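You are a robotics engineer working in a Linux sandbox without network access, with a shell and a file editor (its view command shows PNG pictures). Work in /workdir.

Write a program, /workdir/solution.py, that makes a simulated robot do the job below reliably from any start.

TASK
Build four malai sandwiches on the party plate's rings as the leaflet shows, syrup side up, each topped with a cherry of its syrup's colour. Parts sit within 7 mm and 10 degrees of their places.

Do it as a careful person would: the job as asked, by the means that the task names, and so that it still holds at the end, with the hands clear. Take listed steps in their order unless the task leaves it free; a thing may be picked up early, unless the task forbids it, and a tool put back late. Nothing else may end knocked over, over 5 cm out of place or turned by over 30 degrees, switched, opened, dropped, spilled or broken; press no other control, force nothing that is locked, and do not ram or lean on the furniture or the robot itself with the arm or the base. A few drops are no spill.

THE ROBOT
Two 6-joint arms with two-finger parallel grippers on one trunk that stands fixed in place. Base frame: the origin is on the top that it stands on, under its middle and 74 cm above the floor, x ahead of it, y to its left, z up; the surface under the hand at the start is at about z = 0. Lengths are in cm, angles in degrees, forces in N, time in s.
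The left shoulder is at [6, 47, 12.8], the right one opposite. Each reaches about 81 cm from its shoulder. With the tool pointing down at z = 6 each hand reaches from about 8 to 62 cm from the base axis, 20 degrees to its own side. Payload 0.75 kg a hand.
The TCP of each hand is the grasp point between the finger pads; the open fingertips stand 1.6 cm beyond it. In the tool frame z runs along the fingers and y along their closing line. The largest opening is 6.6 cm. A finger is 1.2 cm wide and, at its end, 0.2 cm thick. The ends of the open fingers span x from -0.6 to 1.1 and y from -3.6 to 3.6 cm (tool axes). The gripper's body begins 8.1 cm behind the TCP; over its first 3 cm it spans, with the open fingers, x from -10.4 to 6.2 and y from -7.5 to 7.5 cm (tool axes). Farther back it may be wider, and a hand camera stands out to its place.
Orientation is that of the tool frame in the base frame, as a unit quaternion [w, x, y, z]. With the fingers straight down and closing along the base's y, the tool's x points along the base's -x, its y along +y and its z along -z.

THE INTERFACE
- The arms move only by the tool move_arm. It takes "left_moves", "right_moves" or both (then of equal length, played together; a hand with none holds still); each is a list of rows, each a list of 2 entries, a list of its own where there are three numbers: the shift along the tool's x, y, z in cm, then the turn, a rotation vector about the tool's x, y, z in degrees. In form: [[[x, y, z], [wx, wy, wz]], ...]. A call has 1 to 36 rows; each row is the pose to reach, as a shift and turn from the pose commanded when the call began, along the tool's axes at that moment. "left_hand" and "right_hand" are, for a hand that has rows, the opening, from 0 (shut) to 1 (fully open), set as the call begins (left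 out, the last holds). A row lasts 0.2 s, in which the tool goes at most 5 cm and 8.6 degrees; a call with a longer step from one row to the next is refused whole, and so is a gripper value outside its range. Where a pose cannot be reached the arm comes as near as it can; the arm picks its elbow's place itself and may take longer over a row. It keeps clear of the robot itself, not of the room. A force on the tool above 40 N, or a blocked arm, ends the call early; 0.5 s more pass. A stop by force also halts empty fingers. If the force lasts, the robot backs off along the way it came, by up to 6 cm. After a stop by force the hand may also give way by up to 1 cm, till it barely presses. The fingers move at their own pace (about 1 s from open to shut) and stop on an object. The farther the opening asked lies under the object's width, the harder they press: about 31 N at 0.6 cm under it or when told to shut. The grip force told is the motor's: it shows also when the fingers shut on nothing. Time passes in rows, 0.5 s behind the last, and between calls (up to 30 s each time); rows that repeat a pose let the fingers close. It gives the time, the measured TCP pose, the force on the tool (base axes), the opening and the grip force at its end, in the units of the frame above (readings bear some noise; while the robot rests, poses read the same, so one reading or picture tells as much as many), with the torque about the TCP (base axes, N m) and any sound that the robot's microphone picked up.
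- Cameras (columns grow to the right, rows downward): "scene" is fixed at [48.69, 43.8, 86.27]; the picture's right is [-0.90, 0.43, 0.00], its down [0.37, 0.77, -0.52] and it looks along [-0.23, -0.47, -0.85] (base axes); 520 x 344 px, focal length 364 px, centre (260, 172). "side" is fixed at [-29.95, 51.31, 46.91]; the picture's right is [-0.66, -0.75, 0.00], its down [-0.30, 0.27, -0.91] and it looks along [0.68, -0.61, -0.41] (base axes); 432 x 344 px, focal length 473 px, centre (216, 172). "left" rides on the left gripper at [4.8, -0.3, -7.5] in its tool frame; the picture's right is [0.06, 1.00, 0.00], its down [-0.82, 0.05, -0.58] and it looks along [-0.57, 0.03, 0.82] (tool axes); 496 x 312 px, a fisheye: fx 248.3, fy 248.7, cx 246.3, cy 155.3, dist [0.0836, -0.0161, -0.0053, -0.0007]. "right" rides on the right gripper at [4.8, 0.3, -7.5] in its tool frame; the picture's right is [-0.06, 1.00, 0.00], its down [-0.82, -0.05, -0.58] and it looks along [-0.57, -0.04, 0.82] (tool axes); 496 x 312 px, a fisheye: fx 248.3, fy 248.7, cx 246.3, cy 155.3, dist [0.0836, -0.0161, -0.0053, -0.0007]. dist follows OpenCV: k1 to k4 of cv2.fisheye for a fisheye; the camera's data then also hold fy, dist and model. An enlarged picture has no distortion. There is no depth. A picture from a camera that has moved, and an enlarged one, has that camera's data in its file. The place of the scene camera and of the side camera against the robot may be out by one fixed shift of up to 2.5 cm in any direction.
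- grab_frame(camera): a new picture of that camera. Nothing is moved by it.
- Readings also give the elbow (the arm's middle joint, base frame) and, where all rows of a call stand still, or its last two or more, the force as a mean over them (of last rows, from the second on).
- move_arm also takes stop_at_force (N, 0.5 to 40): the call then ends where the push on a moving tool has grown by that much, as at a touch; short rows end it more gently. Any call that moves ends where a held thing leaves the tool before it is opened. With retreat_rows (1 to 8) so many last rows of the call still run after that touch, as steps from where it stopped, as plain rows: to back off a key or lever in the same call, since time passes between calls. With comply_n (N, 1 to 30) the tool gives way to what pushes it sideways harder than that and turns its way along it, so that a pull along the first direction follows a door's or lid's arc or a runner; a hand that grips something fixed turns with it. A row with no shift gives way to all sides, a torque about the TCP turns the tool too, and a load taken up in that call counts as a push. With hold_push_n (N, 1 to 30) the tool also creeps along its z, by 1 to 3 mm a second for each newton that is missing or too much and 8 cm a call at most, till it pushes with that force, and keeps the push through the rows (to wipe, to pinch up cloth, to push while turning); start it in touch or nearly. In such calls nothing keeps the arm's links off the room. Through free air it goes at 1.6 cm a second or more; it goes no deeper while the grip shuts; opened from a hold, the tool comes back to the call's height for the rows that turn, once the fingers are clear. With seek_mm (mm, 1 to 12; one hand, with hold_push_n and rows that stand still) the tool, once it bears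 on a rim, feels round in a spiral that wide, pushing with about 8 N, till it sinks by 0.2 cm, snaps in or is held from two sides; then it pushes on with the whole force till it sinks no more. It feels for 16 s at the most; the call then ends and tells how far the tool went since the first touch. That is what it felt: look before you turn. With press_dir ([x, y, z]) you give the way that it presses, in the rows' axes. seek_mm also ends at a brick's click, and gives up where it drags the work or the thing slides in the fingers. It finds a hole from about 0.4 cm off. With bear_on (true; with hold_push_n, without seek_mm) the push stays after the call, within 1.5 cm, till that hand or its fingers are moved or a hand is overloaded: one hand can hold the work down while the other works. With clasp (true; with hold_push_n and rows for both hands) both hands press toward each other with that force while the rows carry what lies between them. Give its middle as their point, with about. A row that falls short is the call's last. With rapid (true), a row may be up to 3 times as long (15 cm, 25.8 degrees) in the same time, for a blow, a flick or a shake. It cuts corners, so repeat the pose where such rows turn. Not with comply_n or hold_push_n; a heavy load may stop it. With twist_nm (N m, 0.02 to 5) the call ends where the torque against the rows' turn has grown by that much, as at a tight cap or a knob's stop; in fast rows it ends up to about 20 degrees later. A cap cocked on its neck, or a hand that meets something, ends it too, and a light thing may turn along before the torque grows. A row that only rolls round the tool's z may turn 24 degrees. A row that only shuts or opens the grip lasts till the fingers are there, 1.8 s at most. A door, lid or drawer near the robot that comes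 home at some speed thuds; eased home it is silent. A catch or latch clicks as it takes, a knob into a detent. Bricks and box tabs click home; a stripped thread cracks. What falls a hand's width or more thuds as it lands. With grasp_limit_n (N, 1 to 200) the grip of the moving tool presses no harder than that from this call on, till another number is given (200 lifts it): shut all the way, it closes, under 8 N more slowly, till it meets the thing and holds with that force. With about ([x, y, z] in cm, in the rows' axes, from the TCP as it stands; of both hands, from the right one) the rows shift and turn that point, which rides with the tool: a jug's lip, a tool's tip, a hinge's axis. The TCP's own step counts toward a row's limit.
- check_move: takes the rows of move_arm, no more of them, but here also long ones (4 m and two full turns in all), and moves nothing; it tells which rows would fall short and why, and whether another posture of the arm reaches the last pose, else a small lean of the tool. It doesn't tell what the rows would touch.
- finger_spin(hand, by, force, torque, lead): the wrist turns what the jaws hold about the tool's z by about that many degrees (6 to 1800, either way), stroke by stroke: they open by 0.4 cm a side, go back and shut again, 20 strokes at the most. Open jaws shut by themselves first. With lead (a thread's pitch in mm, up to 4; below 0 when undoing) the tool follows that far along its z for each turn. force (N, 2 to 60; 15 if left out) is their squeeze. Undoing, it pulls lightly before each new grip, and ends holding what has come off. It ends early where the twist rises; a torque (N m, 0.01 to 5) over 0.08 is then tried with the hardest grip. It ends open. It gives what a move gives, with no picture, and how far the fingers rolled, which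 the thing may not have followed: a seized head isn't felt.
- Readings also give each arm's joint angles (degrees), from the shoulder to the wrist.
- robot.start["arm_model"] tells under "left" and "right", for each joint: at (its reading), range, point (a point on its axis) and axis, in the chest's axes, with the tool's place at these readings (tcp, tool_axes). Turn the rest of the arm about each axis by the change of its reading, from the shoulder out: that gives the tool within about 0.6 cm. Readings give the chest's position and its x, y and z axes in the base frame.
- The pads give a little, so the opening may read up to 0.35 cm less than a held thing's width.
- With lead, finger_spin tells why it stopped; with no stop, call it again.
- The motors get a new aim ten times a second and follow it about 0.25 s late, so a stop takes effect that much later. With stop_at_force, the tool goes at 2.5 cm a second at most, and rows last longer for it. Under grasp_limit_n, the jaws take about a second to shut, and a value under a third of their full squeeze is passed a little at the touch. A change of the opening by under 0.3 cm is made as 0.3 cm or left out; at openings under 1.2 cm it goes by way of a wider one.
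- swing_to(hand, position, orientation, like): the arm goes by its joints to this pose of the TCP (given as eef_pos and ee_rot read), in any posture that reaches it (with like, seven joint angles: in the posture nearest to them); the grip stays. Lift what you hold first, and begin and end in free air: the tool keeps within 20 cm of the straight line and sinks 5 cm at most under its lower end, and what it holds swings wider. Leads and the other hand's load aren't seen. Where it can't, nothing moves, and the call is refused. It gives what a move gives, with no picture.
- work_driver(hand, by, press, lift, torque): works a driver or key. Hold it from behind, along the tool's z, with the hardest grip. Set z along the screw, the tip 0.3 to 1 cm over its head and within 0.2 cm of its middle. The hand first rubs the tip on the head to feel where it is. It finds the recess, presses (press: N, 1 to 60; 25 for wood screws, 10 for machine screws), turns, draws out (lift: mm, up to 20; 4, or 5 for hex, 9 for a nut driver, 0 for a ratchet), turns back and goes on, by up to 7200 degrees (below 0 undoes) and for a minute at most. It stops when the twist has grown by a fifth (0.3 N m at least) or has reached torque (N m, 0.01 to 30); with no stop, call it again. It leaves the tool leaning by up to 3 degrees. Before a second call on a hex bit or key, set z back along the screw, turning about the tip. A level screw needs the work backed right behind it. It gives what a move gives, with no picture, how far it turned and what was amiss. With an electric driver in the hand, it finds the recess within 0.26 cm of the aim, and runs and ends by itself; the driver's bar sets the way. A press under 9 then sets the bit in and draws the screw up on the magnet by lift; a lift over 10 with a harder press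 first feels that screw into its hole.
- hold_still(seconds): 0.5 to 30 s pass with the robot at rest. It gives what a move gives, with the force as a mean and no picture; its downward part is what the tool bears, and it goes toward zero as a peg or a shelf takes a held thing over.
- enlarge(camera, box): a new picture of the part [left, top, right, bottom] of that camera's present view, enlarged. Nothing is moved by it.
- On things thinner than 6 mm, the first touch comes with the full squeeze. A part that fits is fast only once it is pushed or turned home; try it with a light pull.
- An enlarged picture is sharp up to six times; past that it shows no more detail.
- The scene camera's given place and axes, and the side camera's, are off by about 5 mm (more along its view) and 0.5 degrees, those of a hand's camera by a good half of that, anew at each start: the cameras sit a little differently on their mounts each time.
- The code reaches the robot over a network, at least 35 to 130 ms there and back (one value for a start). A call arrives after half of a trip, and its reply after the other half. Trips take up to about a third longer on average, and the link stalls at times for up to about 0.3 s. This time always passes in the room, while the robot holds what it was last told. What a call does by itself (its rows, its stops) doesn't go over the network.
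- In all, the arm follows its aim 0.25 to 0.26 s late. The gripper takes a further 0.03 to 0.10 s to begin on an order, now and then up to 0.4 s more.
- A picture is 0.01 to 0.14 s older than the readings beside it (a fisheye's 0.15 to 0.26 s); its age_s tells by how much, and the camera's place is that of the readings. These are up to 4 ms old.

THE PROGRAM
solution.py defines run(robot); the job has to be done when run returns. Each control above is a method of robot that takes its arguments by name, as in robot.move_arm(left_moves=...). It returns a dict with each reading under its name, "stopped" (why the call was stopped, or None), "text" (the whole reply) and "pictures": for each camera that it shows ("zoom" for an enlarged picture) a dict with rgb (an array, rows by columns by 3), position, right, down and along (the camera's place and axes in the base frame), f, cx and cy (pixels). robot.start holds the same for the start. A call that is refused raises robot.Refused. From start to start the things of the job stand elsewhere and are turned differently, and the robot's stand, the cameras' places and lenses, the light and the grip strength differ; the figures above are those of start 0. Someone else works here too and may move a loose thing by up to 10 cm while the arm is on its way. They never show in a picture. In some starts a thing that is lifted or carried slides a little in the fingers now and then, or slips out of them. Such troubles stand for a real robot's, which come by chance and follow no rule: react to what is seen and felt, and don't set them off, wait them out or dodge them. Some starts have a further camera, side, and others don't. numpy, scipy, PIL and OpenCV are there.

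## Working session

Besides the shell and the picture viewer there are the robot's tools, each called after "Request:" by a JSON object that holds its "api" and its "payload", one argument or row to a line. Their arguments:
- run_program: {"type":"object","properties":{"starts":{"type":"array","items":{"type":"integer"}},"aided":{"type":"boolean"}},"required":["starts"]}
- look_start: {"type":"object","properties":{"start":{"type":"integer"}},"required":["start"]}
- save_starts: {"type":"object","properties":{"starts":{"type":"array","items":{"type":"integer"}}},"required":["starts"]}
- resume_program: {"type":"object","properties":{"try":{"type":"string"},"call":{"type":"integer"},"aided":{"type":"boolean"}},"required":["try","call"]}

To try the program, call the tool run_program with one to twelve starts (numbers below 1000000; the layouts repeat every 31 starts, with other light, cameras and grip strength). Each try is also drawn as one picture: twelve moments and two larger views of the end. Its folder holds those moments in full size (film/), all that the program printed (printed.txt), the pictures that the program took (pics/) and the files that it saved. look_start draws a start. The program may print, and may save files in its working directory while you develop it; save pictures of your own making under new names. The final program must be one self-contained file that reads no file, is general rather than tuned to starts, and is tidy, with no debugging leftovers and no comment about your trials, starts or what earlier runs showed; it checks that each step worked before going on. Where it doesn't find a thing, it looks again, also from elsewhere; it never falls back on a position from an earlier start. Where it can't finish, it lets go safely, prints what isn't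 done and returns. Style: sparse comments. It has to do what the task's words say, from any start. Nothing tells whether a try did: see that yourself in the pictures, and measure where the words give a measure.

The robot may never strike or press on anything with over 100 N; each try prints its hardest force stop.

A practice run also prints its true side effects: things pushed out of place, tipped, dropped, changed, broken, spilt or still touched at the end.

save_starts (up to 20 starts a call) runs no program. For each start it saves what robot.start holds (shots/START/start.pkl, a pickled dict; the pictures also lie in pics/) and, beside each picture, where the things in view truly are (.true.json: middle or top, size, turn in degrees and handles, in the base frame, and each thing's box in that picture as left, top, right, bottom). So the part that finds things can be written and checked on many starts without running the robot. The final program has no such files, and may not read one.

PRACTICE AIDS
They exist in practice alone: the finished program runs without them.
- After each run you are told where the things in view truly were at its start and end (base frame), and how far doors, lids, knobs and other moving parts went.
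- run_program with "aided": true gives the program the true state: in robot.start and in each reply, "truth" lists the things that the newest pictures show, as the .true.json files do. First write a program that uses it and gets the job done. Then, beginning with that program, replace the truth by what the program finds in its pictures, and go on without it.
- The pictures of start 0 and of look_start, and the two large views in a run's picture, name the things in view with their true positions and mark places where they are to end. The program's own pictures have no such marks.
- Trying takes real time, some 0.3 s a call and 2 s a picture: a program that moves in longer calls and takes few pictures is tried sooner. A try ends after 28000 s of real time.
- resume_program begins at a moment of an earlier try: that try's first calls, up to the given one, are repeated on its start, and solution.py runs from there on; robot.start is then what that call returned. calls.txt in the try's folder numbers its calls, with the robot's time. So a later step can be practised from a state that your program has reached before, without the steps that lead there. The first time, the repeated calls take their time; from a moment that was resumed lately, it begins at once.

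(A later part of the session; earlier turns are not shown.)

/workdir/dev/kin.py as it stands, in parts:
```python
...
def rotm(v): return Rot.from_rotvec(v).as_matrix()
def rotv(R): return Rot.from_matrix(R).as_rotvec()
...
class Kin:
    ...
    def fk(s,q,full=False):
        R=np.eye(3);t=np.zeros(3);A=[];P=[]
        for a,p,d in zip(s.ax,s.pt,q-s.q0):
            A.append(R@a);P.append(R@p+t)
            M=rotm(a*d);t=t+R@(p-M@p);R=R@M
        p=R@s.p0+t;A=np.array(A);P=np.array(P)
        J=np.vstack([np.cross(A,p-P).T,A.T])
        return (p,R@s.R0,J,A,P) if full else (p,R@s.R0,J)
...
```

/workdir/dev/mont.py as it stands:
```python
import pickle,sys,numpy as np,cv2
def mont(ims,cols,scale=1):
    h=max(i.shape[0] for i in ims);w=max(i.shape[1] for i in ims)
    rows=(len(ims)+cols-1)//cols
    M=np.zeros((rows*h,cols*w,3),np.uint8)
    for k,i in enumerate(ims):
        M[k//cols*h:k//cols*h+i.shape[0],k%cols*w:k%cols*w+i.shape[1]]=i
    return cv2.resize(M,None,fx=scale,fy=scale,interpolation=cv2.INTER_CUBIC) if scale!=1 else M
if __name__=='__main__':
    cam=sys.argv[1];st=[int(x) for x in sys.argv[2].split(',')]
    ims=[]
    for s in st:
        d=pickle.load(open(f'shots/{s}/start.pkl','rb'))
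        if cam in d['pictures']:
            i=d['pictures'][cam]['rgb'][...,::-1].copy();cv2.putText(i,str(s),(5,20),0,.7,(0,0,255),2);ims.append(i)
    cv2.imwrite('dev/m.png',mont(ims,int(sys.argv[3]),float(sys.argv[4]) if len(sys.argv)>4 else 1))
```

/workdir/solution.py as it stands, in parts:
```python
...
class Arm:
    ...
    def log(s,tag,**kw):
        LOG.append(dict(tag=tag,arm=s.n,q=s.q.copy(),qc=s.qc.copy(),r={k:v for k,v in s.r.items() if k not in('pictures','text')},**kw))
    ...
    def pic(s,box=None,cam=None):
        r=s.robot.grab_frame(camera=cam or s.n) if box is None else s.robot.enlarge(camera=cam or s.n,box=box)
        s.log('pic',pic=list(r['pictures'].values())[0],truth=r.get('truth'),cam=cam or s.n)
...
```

```bash
cd /workdir; ls runs
```

```text
003_start15
004_start0
005_start10
005_start17
005_start2
```

```bash
cd /workdir; python3 - <<'E'
import sys,pickle,cv2;sys.path.insert(0,'dev')
from kin import *
from mont import mont
np.set_printoptions(precision=2,suppress=True,linewidth=200)
ims=[];tips=[]
for s in (10,2,17):
    L=pickle.load(open(f'runs/005_start{s}/log.pkl','rb'))
    st=pickle.load(open(f'shots/{s}/start.pkl','rb'))
    for n in('left','right'):
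        k=Kin(st,n)
        G=[l for l in L if l['tag']=='go' and l['arm']==n]
        e=np.array([k.fk(l['q'])[0]-k.fk(l['qd'])[0] for l in G])
        print(s,n,'mean',e.mean(0),'sd',e.std(0),'max',np.abs(e).max(0))
    P=[l for l in L if l['tag']=='pic']
    ims.append(P[0]['pic']['rgb'][...,::-1])
    if s==10: tips=[l['pic']['rgb'][...,::-1] for l in P[1:] if 'dist' not in l['pic']]
cv2.imwrite('dev/m.png',mont(ims+tips,3))
E
```

```text
10 left mean [0.01 0.03 0.03] sd [0.06 0.04 0.09] max [0.15 0.16 0.2 ]
10 right mean [-0.   -0.02 -0.01] sd [0.07 0.08 0.11] max [0.15 0.17 0.26]
2 left mean [ 0.    0.01 -0.01] sd [0.07 0.05 0.09] max [0.16 0.13 0.17]
2 right mean [-0.01 -0.04 -0.03] sd [0.07 0.07 0.1 ] max [0.15 0.21 0.25]
17 left mean [ 0.    0.02 -0.05] sd [0.07 0.08 0.1 ] max [0.18 0.21 0.25]
17 right mean [-0.03  0.    0.  ] sd [0.08 0.09 0.1 ] max [0.18 0.22 0.23]
```

View /workdir/dev/m.png

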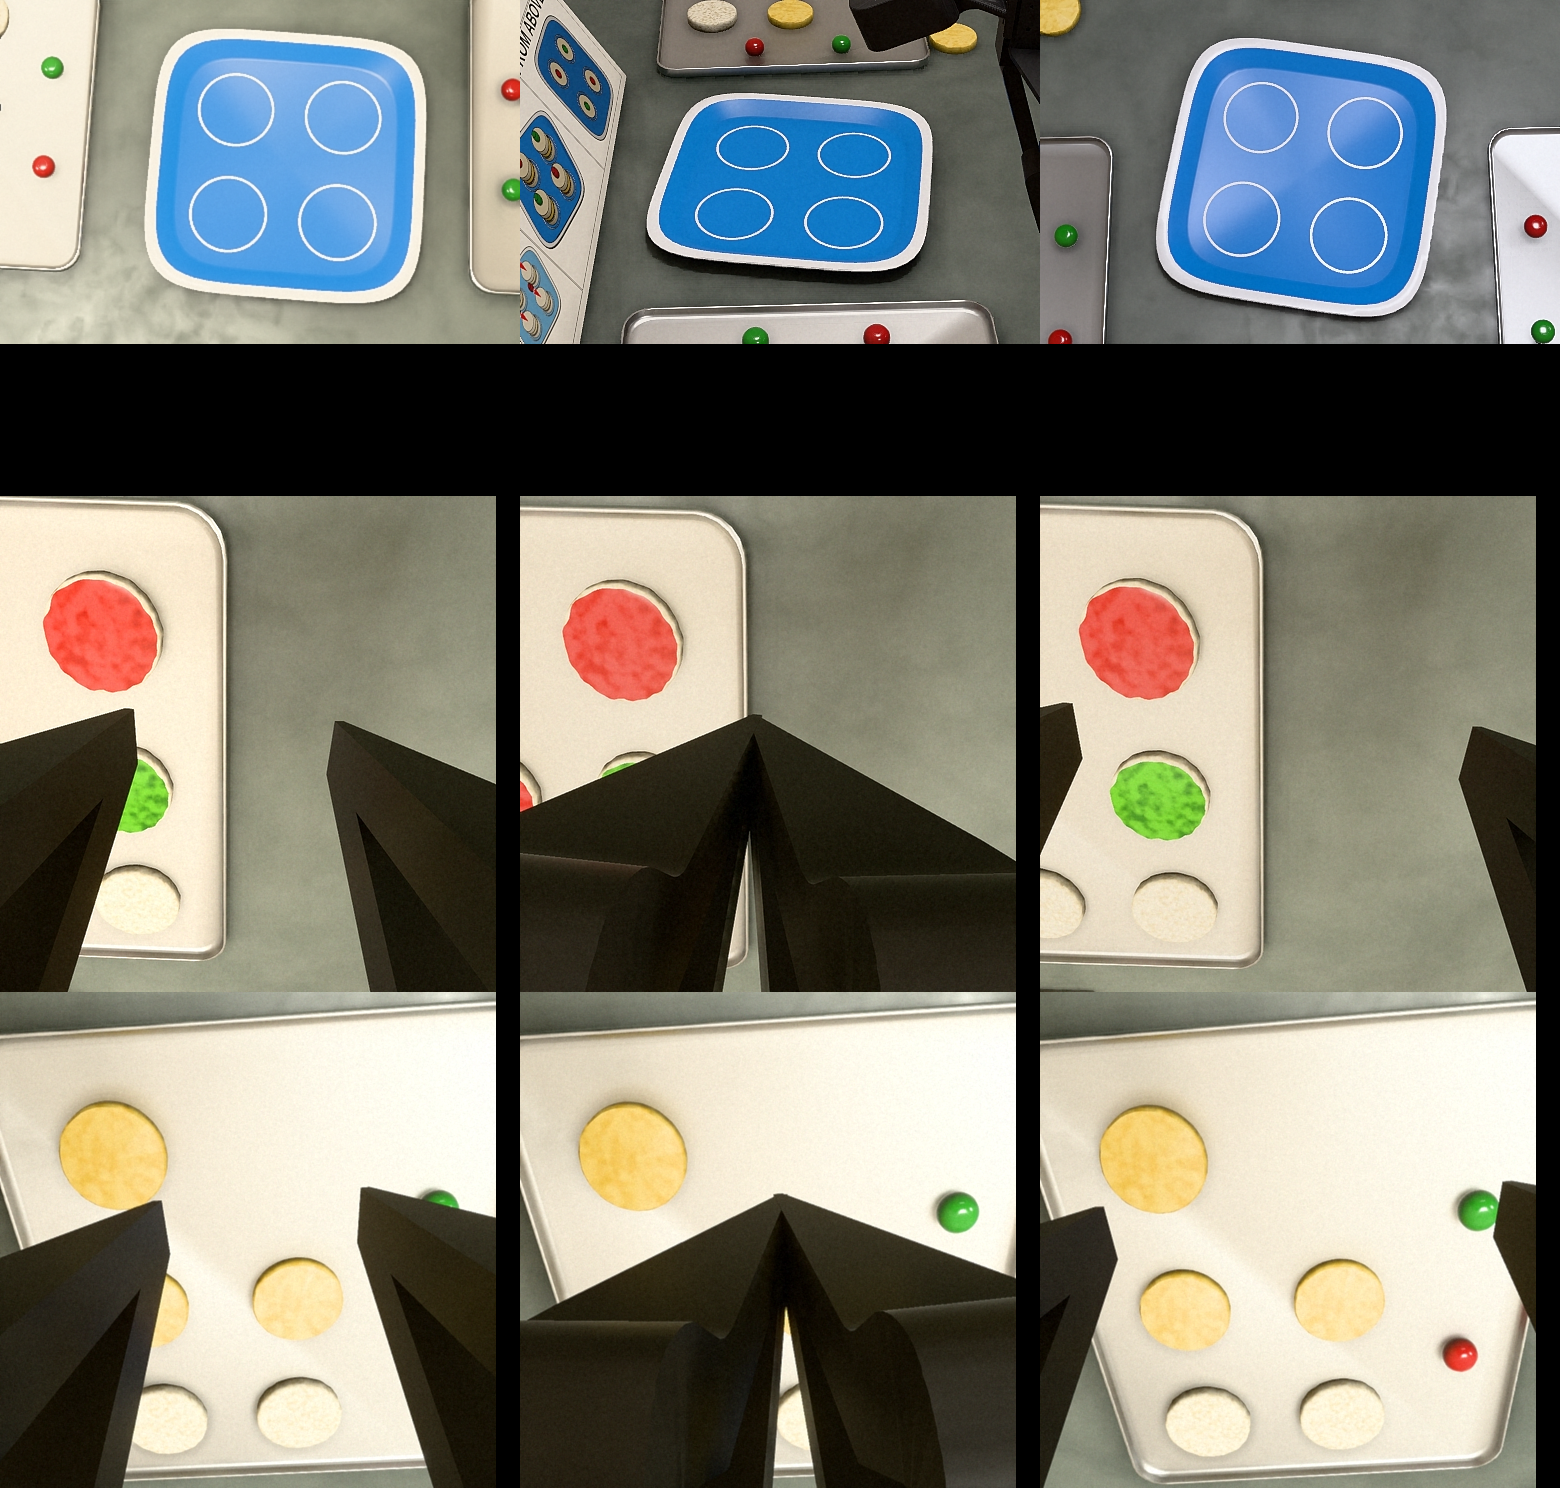

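```bash
cd /workdir; cat > dev/cam.py <<'E'
import numpy as np,cv2
from kin import *
class View:
    def __init__(s,pic):
        s.pic=pic;s.rgb=pic['rgb'];s.pos=np.array(pic['position'],float)
        s.R=Rot.from_matrix(np.array([pic['right'],pic['down'],pic['along']]).T).as_matrix()
        s.f=np.array([pic['f'],pic.get('fy',pic['f'])]);s.c=np.array([pic['cx'],pic['cy']]);s.k=pic.get('dist')
    def pix(s,C):
        if s.k is None:return C[...,:2]/np.maximum(C[...,2:],1e-3)*s.f+s.c
        r=np.hypot(C[...,0],C[...,1])+1e-12;t=np.arctan2(r,C[...,2]);t2=np.minimum(t*t,2.0);k=s.k
        td=t*(1+t2*(k[0]+t2*(k[1]+t2*(k[2]+t2*k[3]))))
        return C[...,:2]*(td/r)[...,None]*s.f+s.c
    def project(s,X):return s.pix((X-s.pos)@s.R)
    def dirs(s,uv):
        m=(np.asarray(uv,float)-s.c)/s.f
        if s.k is None:d=np.concatenate([m,np.ones_like(m[...,:1])],-1);return d/np.linalg.norm(d,axis=-1,keepdims=True)
        td=np.linalg.norm(m,axis=-1)+1e-12;t=td.copy();k=s.k
        for _ in range(12):
            t2=t*t;t=td/(1+t2*(k[0]+t2*(k[1]+t2*(k[2]+t2*k[3]))))
        return np.concatenate([m*(np.sin(t)/td)[...,None],np.cos(t)[...,None]],-1)
    def ground(s,uv,z):
        d=s.dirs(uv)@s.R.T
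        return s.pos+d*((z-s.pos[2])/d[...,2:])
    def ortho(s,c,half,z,res=0.1,yaw=0):
        g=np.arange(-half,half+1e-6,res);A,B=np.meshgrid(-g,-g,indexing='ij')
        cs,sn=np.cos(yaw),np.sin(yaw)
        X=np.stack([c[0]+cs*A-sn*B,c[1]+sn*A+cs*B,A*0+z],-1);uv=s.project(X).astype(np.float32)
        return cv2.remap(s.rgb,uv[...,0],uv[...,1],cv2.INTER_LINEAR)
E
python3 - <<'E'
import sys,pickle,cv2;sys.path.insert(0,'dev')
from cam import *
from mont import mont
ims=[]
for s in (10,17):
    L=pickle.load(open(f'runs/005_start{s}/log.pkl','rb'))
    l=[l for l in L if l['tag']=='pic'][0]
    t=[t for t in l['truth'] if t['name']=='party plate'][0]
    v=View(l['pic']);o=v.ortho(t['centre'],15,0.5,0.04,np.radians(t['yaw']))
    ims.append(o[...,::-1])
    # ring fit
    r=o[...,0].astype(np.float32);th=cv2.morphologyEx(r,cv2.MORPH_TOPHAT,np.ones((15,15)))
    m=(th>40).astype(np.uint8);n,lab,stt,cen=cv2.connectedComponentsWithStats(m)
    for i in range(1,n):
        if 140<stt[i,2]<200 and 140<stt[i,3]<200:
            y,x=np.nonzero(lab==i);e=cv2.fitEllipse(np.c_[x,y].astype(np.float32));print(s,np.round(np.array(e[0])*.04-15,2),np.round(np.array(e[1])*.02,3),stt[i,4]*.04**2/(np.pi*np.mean(e[1])*.04))
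cv2.imwrite('dev/m.png',mont(ims,2))
E
```

```text
10 [-5.74 -6.84] [3.284 3.3  ] 0.31413335032576234
10 [ 3.77 -6.85] [3.282 3.293] 0.3245645291169817
10 [3.8  2.63] [3.278 3.288] 0.3384545845115064
10 [-5.7   2.65] [3.28  3.297] 0.31642298938576324
17 [-4.8  -4.71] [3.235 3.242] 0.3016439588333029
17 [ 4.55 -4.75] [3.232 3.238] 0.2673882164150886
17 [-4.77  4.65] [3.236 3.243] 0.2806594521205754
17 [4.58 4.61] [3.232 3.239] 0.2548332742742535
```

View /workdir/dev/m.png

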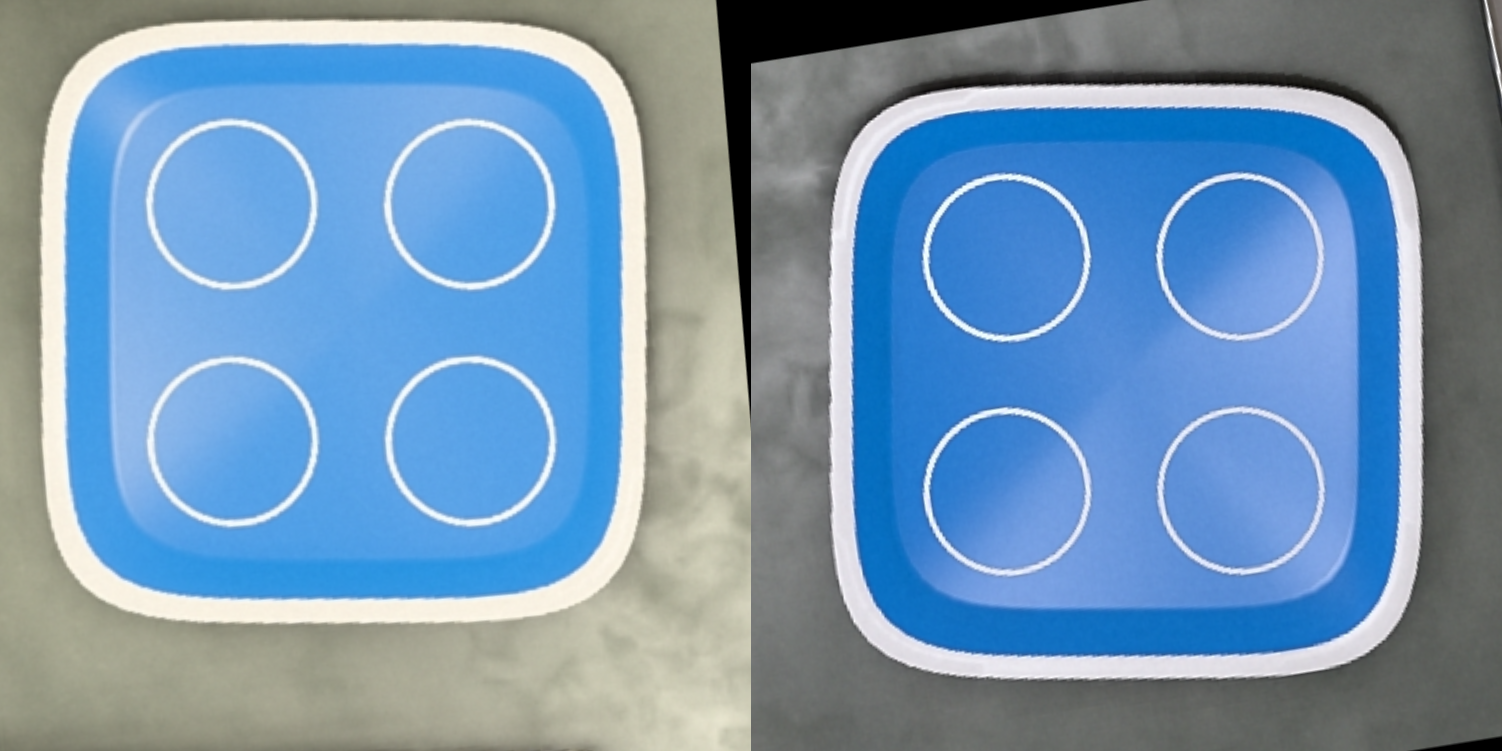

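```bash
cd /workdir; cat > dev/plate0.py <<'E'
import sys,pickle,cv2;sys.path.insert(0,'dev')
from cam import *
from scipy.optimize import least_squares
from scipy.ndimage import map_coordinates
np.set_printoptions(precision=2,suppress=True,linewidth=200)
G0=dict(a=4.7,r=3.25,zf=0.5,b=10.8,nb=5,zb=1.6,no=5)
def sup(h,n,t):
    c,s=np.cos(t),np.sin(t);r=h/(np.abs(c)**n+np.abs(s)**n)**(1/n);return np.c_[r*c,r*s]
def model(g,e=0):
    t=np.arange(48)*np.pi/24+e;P=[];K=[]
    for sx in(-1,1):
        for sy in(-1,1):
            P.append(np.c_[sx*g['a']+g['r']*np.cos(t),sy*g['a']+g['r']*np.sin(t),t*0+g['zf']]);K+=[0]*48
    t=np.arange(160)*np.pi/80+e
    P.append(np.c_[sup(g['b'],g['nb'],t),t*0+g['zb']]);K+=[1]*160
    P.append(np.c_[sup(11.8,g['no'],t),t*0+1.7]);K+=[2]*160
    return np.vstack(P),np.array(K)
def samp(im,uv):return cv2.remap(im,uv[...,0].astype(np.float32),uv[...,1].astype(np.float32),cv2.INTER_LINEAR,borderValue=0)
def measure(v,im,X,X2,K,w):
    u=v.project(X);t=v.project(X2)-u;t/=np.linalg.norm(t,axis=1)[:,None];n=np.c_[-t[:,1],t[:,0]]
    # orient outward
    n*= -1 if False else 1
    S=np.arange(-w-8,w+8.01,0.5);pr=samp(im,u[:,None]+n[:,None]*S[None,:,None])
    R,B=pr[...,0],pr[...,2];blue=(B-R)/(B+R+10)
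    dist=np.linalg.norm(X-v.pos,axis=1);hw=np.clip(np.round(2*(0.15*v.f[0]/dist+1.5)),4,16).astype(int)
    idx=np.arange(16,len(S)-16);ar=np.arange(len(X))[:,None]
    a=idx[None]-hw[:,None];b=idx[None]+hw[:,None]
    Rs=cv2.GaussianBlur(R,(0,0),2,sigmaY=1e-3)
    ridge=np.minimum(Rs[:,idx]-R[ar,a],Rs[:,idx]-R[ar,b]);ridge2=Rs[:,idx]-(R[ar,a]+R[ar,b])/2
    s0=np.where((blue[ar,a]>.13)&(blue[ar,b]>.13)&(ridge>10)&(B[ar,a]>60)&(B[ar,b]>60),ridge2,0)
    g=(Rs[:,idx+1]-Rs[:,idx-1])
    s1=np.where((blue[:,idx-5]>.13)&(blue[:,idx+5]<.1)&(R[:,idx+5]>110)&(B[:,idx-5]>60),g,0)
    s2=np.where((R[:,idx-4]>110)&(abs(blue[:,idx-4])<.13)&(R[:,idx+5]>25),-g,0)
    sc=np.where(K[:,None]==0,s0,np.where(K[:,None]==1,s1*2,s2*2))
    j=sc.argmax(1);m=sc.max(1);ok=(m>12)&(j>0)&(j<len(idx)-1)
    j=np.clip(j,1,len(idx)-2);i=np.arange(len(X));l,c,r=sc[i,j-1],sc[i,j],sc[i,j+1]
    ok&=(l>0)&(r>0)
    off=S[idx][j]+0.5*np.clip((l-r)/(2*(l-2*c+r)-1e-9),-.5,.5)
    ok&=(u[:,0]>3)&(u[:,1]>3)&(u[:,0]<im.shape[1]-4)&(u[:,1]<im.shape[0]-4)
    return u+n*off[:,None],n,ok
def setpose(v,base,x):
    v.pos=base[0]+x[:3];v.R=rotm(x[3:])@base[1]
def fit(v,g,ws=(25,15,8,5,3,3)):
    im=v.rgb.astype(np.float32);X,K=model(g);X2,_=model(g,1e-3)
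    for w in ws:
        m,n,ok=measure(v,im,X,X2,K,w)
        if w>6: ok&=K<2
        base=(v.pos.copy(),v.R.copy())
        def res(x):
            setpose(v,base,x);return np.r_[((v.project(X[ok])-m[ok])*n[ok]).sum(1),x[:3]*.3,x[3:]*3]
        s=least_squares(res,np.zeros(6),loss='soft_l1' if w>6 else 'cauchy',f_scale=w/6);r=res(s.x)[:-6]
    return m,n,ok,r
if __name__=='__main__':
    D=[]
    for s in (10,2,17):
        L=pickle.load(open(f'runs/005_start{s}/log.pkl','rb'))
        for l in L:
            if l['tag']!='pic' or 'dist' not in l['pic']:continue
            t=[t for t in l['truth'] or [] if t['name']=='party plate']
            if not t:continue
            t=t[0];v=View(l['pic']);Rp=rotm([0,0,np.radians(t['yaw'])]);c=np.r_[t['centre'][:2],0]
            if np.hypot(*(np.array(l['r'][l['arm']+'_eef_pos'])-c)[:2])>22:continue
            p0,R0=v.pos.copy(),v.R.copy()
            v.pos=Rp.T@(v.pos-c);v.R=Rp.T@v.R
            m,n,ok,r=fit(v,G0)
            pw,Rw=Rp@v.pos+c,Rp@v.R
            tcp=np.array(l['r'][l['arm']+'_eef_pos']);tt=pw+Rw@R0.T@(tcp-p0)
            print(s,l['arm'],tcp,ok.sum(),'rms %.2f'%np.median(abs(r)),'dtcp',tt-tcp,'drot',np.degrees(rotv(Rw@R0.T)),'q',np.degrees(l['q']).round())
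            if np.median(abs(r))<.8 and ok.sum()>120:D.append((v,m,n,ok))
    keys=list(G0);g=dict(G0)
    for it in range(3):
        bases=[(d[0].pos.copy(),d[0].R.copy()) for d in D]
        def res(x):
            gg=dict(zip(keys,x[:7]));X,K=model(gg);o=[]
            for i,(v,m,n,ok) in enumerate(D):
                setpose(v,bases[i],x[7+6*i:13+6*i]);o.append(((v.project(X[ok])-m[ok])*n[ok]).sum(1))
            return np.concatenate(o)
        s=least_squares(res,np.r_[[g[k] for k in keys],np.zeros(6*len(D))],loss='cauchy',f_scale=.5,x_scale='jac',max_nfev=15);r=res(s.x)
        g=dict(zip(keys,s.x[:7]));print({k:round(x,3) for k,x in g.items()},np.median(abs(r)))
        D=[(d[0],)+fit(d[0],g,(3,))[:3] for d in D]
E
time python3 dev/plate0.py
```

```text
10 left [22.45  0.27 18.  ] 437 rms 0.22 dtcp [ 0.1  -0.49 -0.31] drot [-2.4  -0.67 -2.42] q [71. 29. 58. -0. 94. 40.]
10 left [24.69 -1.65  9.04] 368 rms 0.18 dtcp [ 0.06 -0.77 -0.23] drot [-2.32 -0.62 -2.45] q [69. 36. 63.  0. 81. 14.]
10 left [24.51 -1.69  9.07] 375 rms 0.18 dtcp [ 0.06 -0.92  0.09] drot [-2.02 -1.07 -2.53] q [71. 23. 87. -7. 51. 20.]
10 left [24.8  -1.52  6.06] 362 rms 0.16 dtcp [-0.01 -0.9   0.12] drot [-2.04 -1.04 -2.56] q [71. 25. 90. -8. 46. 20.]
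10 left [26.62 -3.59  9.15] 352 rms 0.17 dtcp [ 0.07 -0.9   0.11] drot [-1.98 -1.1  -2.51] q [70. 28. 79. -6. 54. 17.]
10 left [26.8  -3.52  6.22] 336 rms 0.15 dtcp [ 0.02 -0.91  0.12] drot [-1.97 -1.03 -2.53] q [69. 30. 82. -7. 49. 18.]
10 left [21.68 -1.66  9.06] 406 rms 0.24 dtcp [-0.1  -0.43 -0.23] drot [-2.28 -0.49 -2.44] q [72. 34. 66.  0. 80. 72.]
10 left [16.59  4.29 11.93] 456 rms 0.15 dtcp [ 0.13 -0.65 -0.26] drot [-2.4  -0.34 -2.38] q [76. 18. 87.  0. 75. 36.]
10 right [ 34.03 -29.     9.92] 0 rms nan dtcp [ 0.  0. -0.] drot [-0. -0.  0.] q [ 33.   1. 115.   0.  65. 102.]
10 right [ 22.6  -15.65  17.92] 438 rms 0.18 dtcp [ 0.43  0.01 -0.23] drot [ 0.01  0.3  -0.57] q [62. -0. 99. -0. 81. 32.]
10 right [ 24.7  -13.8    8.84] 367 rms 0.19 dtcp [ 0.42  0.23 -0.22] drot [-0.01  0.47 -0.71] q [ 61.  10. 105.   0.  66.   5.]
10 right [ 24.5  -13.69   9.21] 363 rms 0.15 dtcp [ 0.52  0.23 -0.17] drot [-0.16  0.49 -0.9 ] q [ 62.  -1. 121.  -4.  40.  10.]
10 right [ 24.58 -13.68   5.92] 351 rms 0.14 dtcp [ 0.55  0.24 -0.11] drot [-0.05  0.32 -0.8 ] q [ 62.   3. 124.  -4.  34.  10.]
10 right [ 26.61 -11.76   9.01] 334 rms 0.16 dtcp [ 0.54  0.22 -0.13] drot [-0.02  0.32 -0.8 ] q [ 61.   4. 115.  -3.  42.   7.]
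10 right [ 26.73 -11.76   5.97] 325 rms 0.15 dtcp [ 0.56  0.21 -0.11] drot [-0.02  0.32 -0.84] q [ 60.   7. 118.  -3.  36.   8.]
10 right [ 21.64 -13.71   8.93] 371 rms 0.23 dtcp [ 0.43 -0.2  -0.19] drot [-0.22  0.3  -0.76] q [ 65.   8. 108.   0.  65.  65.]
10 right [ 16.51 -19.86  12.05] 486 rms 0.13 dtcp [ 0.53  0.19 -0.26] drot [-0.    0.31 -0.76] q [ 69.  -9. 121.   0.  68.  28.]
2 left [34.   16.03  9.96] 84 rms 0.13 dtcp [-2.01 -1.39  2.19] drot [ 4.6  -3.63 -4.83] q [ 48.  15.  95.   0.  70. 118.]
2 left [26.78  7.47 17.89] 431 rms 0.20 dtcp [-0.24 -0.56  0.3 ] drot [ 0.05 -3.51 -4.03] q [62. 18. 75.  0. 87. 32.]
2 left [29.06  5.58  8.96] 360 rms 0.18 dtcp [-0.18 -0.55  0.38] drot [ 0.03 -3.33 -4.69] q [61. 26. 80. -0. 74.  6.]
2 left [28.82  5.51  9.12] 371 rms 0.15 dtcp [-0.52 -0.57  0.44] drot [ 0.52 -4.25 -4.95] q [ 62.  15. 100.  -3.  46.   9.]
2 left [29.04  5.64  6.13] 347 rms 0.14 dtcp [-0.57 -0.56  0.44] drot [ 0.48 -4.1  -5.18] q [ 62.  17. 103.  -3.  40.   9.]
2 left [30.86  3.58  9.04] 347 rms 0.17 dtcp [-0.53 -0.5   0.43] drot [ 0.61 -4.25 -4.86] q [61. 19. 93. -3. 48.  8.]
2 left [30.99  3.57  6.15] 333 rms 0.16 dtcp [-0.58 -0.55  0.44] drot [ 0.58 -4.14 -5.04] q [61. 22. 95. -3. 43.  8.]
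2 left [25.98  5.57  8.89] 379 rms 0.27 dtcp [-0.47 -0.66  0.35] drot [-0.06 -3.17 -4.76] q [64. 24. 84. -0. 73. 64.]
2 left [20.79 11.55 11.96] 391 rms 0.13 dtcp [-0.16 -0.68  0.33] drot [-0.45 -3.22 -4.81] q [ 67.   8. 101.   0.  71.  27.]
2 right [26.81 -8.45 18.03] 431 rms 0.25 dtcp [ 0.44 -0.26  0.36] drot [-0.68 -0.55 -2.52] q [62. 16. 78.  0. 86. 31.]
2 right [28.97 -6.69  8.86] 366 rms 0.20 dtcp [ 0.34 -0.11  0.45] drot [-0.6  -0.52 -2.36] q [60. 24. 83. -0. 73.  5.]
2 right [28.81 -6.55  9.07] 363 rms 0.15 dtcp [ 0.25 -0.16  0.41] drot [ 0.11  0.43 -2.22] q [ 62.  13. 102.  -3.  45.   9.]
2 right [28.86 -6.49  5.94] 349 rms 0.14 dtcp [ 0.22 -0.13  0.47] drot [ 0.13  0.44 -2.11] q [ 61.  16. 105.  -3.  40.   8.]
2 right [30.91 -4.55  8.97] 338 rms 0.17 dtcp [ 0.2  -0.16  0.44] drot [ 0.11  0.42 -2.24] q [60. 18. 95. -2. 47.  6.]
2 right [31.01 -4.6   5.98] 328 rms 0.17 dtcp [ 0.18 -0.14  0.44] drot [ 0.11  0.47 -2.16] q [60. 20. 98. -3. 42.  7.]
2 right [25.96 -6.5   8.95] 396 rms 0.26 dtcp [ 0.37 -0.34  0.44] drot [-0.85 -0.25 -2.36] q [64. 22. 87.  0. 71. 64.]
2 right [ 20.91 -12.63  11.92] 424 rms 0.14 dtcp [ 0.57 -0.19  0.37] drot [-0.62 -0.56 -2.3 ] q [ 67.   7. 103.  -0.  71.  27.]
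17 left [34.01 15.96 10.  ] 0 rms nan dtcp [0. 0. 0.] drot [ 0. -0.  0.] q [ 48.  15.  95.  -0.  70. 118.]
17 left [15.99  6.22 18.06] 459 rms 0.19 dtcp [-0.5  -0.08 -0.13] drot [ 0.11 -0.53 -0.62] q [76. 12. 83.  0. 85. 46.]
17 left [18.03  4.47  9.04] 377 rms 0.20 dtcp [-0.38  0.1  -0.07] drot [ 0.14 -0.47 -0.58] q [74. 20. 89. -0. 71. 19.]
17 left [17.87  4.32  9.03] 392 rms 0.14 dtcp [-0.43  0.09 -0.21] drot [ 0.38 -0.57 -0.62] q [ 78.  10. 106. -10.  46.  29.]
17 left [18.16  4.36  6.1 ] 359 rms 0.13 dtcp [-0.39  0.05 -0.18] drot [ 0.23 -0.58 -0.52] q [ 77.  13. 109. -11.  40.  30.]
17 left [20.03  2.21  8.94] 363 rms 0.14 dtcp [-0.41  0.12 -0.22] drot [ 0.22 -0.64 -0.56] q [ 76.  15. 100. -10.  47.  26.]
17 left [20.09  2.47  6.14] 360 rms 0.15 dtcp [-0.41  0.1  -0.18] drot [ 0.26 -0.61 -0.54] q [ 75.  16. 104. -10.  42.  27.]
17 left [15.13  4.33  8.9 ] 383 rms 0.25 dtcp [-0.49 -0.29 -0.07] drot [ 0.22 -0.26 -0.54] q [78. 19. 91. -0. 70. 78.]
17 left [ 9.82 10.4  11.77] 471 rms 0.10 dtcp [-0.39 -0.1  -0.11] drot [ 0.11 -0.49 -0.57] q [ 84.   6. 105.   0.  70.  43.]
17 right [15.93 -9.69 17.98] 420 rms 0.24 dtcp [ 0.57  0.51 -0.21] drot [ 0.16 -2.58 -1.7 ] q [75.  6. 92. -0. 83. 45.]
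17 right [18.01 -7.77  9.02] 370 rms 0.19 dtcp [ 0.39  0.68 -0.06] drot [-0.09 -2.31 -1.05] q [73. 14. 98.  0. 68. 18.]
17 right [17.98 -7.66  9.01] 356 rms 0.14 dtcp [0.13 0.78 0.14] drot [ 0.61 -1.43 -0.46] q [ 76.   5. 114. -10.  43.  28.]
17 right [18.08 -7.72  6.12] 358 rms 0.15 dtcp [0.08 0.8  0.17] drot [ 0.65 -1.25 -0.24] q [ 76.   8. 117. -12.  38.  30.]
17 right [19.88 -5.75  9.05] 325 rms 0.14 dtcp [0.12 0.76 0.17] drot [ 0.54 -1.45 -0.55] q [ 74.   9. 109. -10.  44.  25.]
17 right [20.28 -5.64  6.2 ] 317 rms 0.17 dtcp [0.08 0.75 0.15] drot [ 0.54 -1.29 -0.34] q [ 74.  12. 111. -10.  39.  26.]
17 right [14.98 -7.73  9.01] 387 rms 0.21 dtcp [ 0.45  0.28 -0.14] drot [ 0.14 -2.45 -0.97] q [ 77.  13. 100.   0.  67.  77.]
17 right [  9.91 -13.9   11.98] 457 rms 0.19 dtcp [ 0.58  0.69 -0.2 ] drot [ 0.43 -2.39 -1.07] q [ 83.  -1. 112.   0.  69.  43.]
{'a': np.float64(4.701), 'r': np.float64(3.246), 'zf': np.float64(0.515), 'b': np.float64(10.882), 'nb': np.float64(4.951), 'zb': np.float64(1.619), 'no': np.float64(4.935)} 0.09697988224668525
{'a': np.float64(4.701), 'r': np.float64(3.246), 'zf': np.float64(0.515), 'b': np.float64(10.882), 'nb': np.float64(4.951), 'zb': np.float64(1.619), 'no': np.float64(4.936)} 0.09520759586997929
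{'a': np.float64(4.701), 'r': np.float64(3.246), 'zf': np.float64(0.515), 'b': np.float64(10.882), 'nb': np.float64(4.951), 'zb': np.float64(1.619), 'no': np.float64(4.936)} 0.09513873074091357
numpy/_core/fromnumeric.py:3860: RuntimeWarning: Mean of empty slice.
  return _methods._mean(a, axis=axis, dtype=dtype,
numpy/_core/_methods.py:144: RuntimeWarning: invalid value encountered in scalar divide
  ret = ret.dtype.type(ret / rcount)

real	0m22.778s
user	0m26.653s
sys	0m1.518s
```

```bash
cd /workdir; python3 - <<'E'
import sys,pickle,cv2;sys.path.insert(0,'dev')
from cam import *
from mont import mont
ims=[]
for s in range(31):
    st=pickle.load(open(f'shots/{s}/start.pkl','rb'))
    v=View(st['pictures']['left'])
    i=v.rgb[150:,:,::-1][::-1,::-1].copy();cv2.putText(i,str(s),(5,20),0,.7,(0,0,255),2);ims.append(i)
cv2.imwrite('dev/m.png',mont(ims,4))
ims=[]
for s in (3,4,5,7,10,12,17,22,0,13,18,8):
    st=pickle.load(open(f'shots/{s}/start.pkl','rb'))
    v=View(st['pictures']['scene'])
    o=v.ortho([35,0],60,0,0.25)[100:-40,:,::-1].copy()
    for x in range(0,61,10):cv2.line(o,(0,int((95-x)*4-100)),(480,int((95-x)*4-100)),(0,255,255) if x!=50 else (0,0,255),1)
    for y in range(-60,61,10):cv2.line(o,(int((60-y)*4),0),(int((60-y)*4),480),(0,255,255) if y else (0,0,255),1)
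    cv2.putText(o,str(s),(5,20),0,.7,(0,0,255),2);ims.append(o)
cv2.imwrite('dev/m2.png',mont(ims,4))
E
```

```text
(no output)
```

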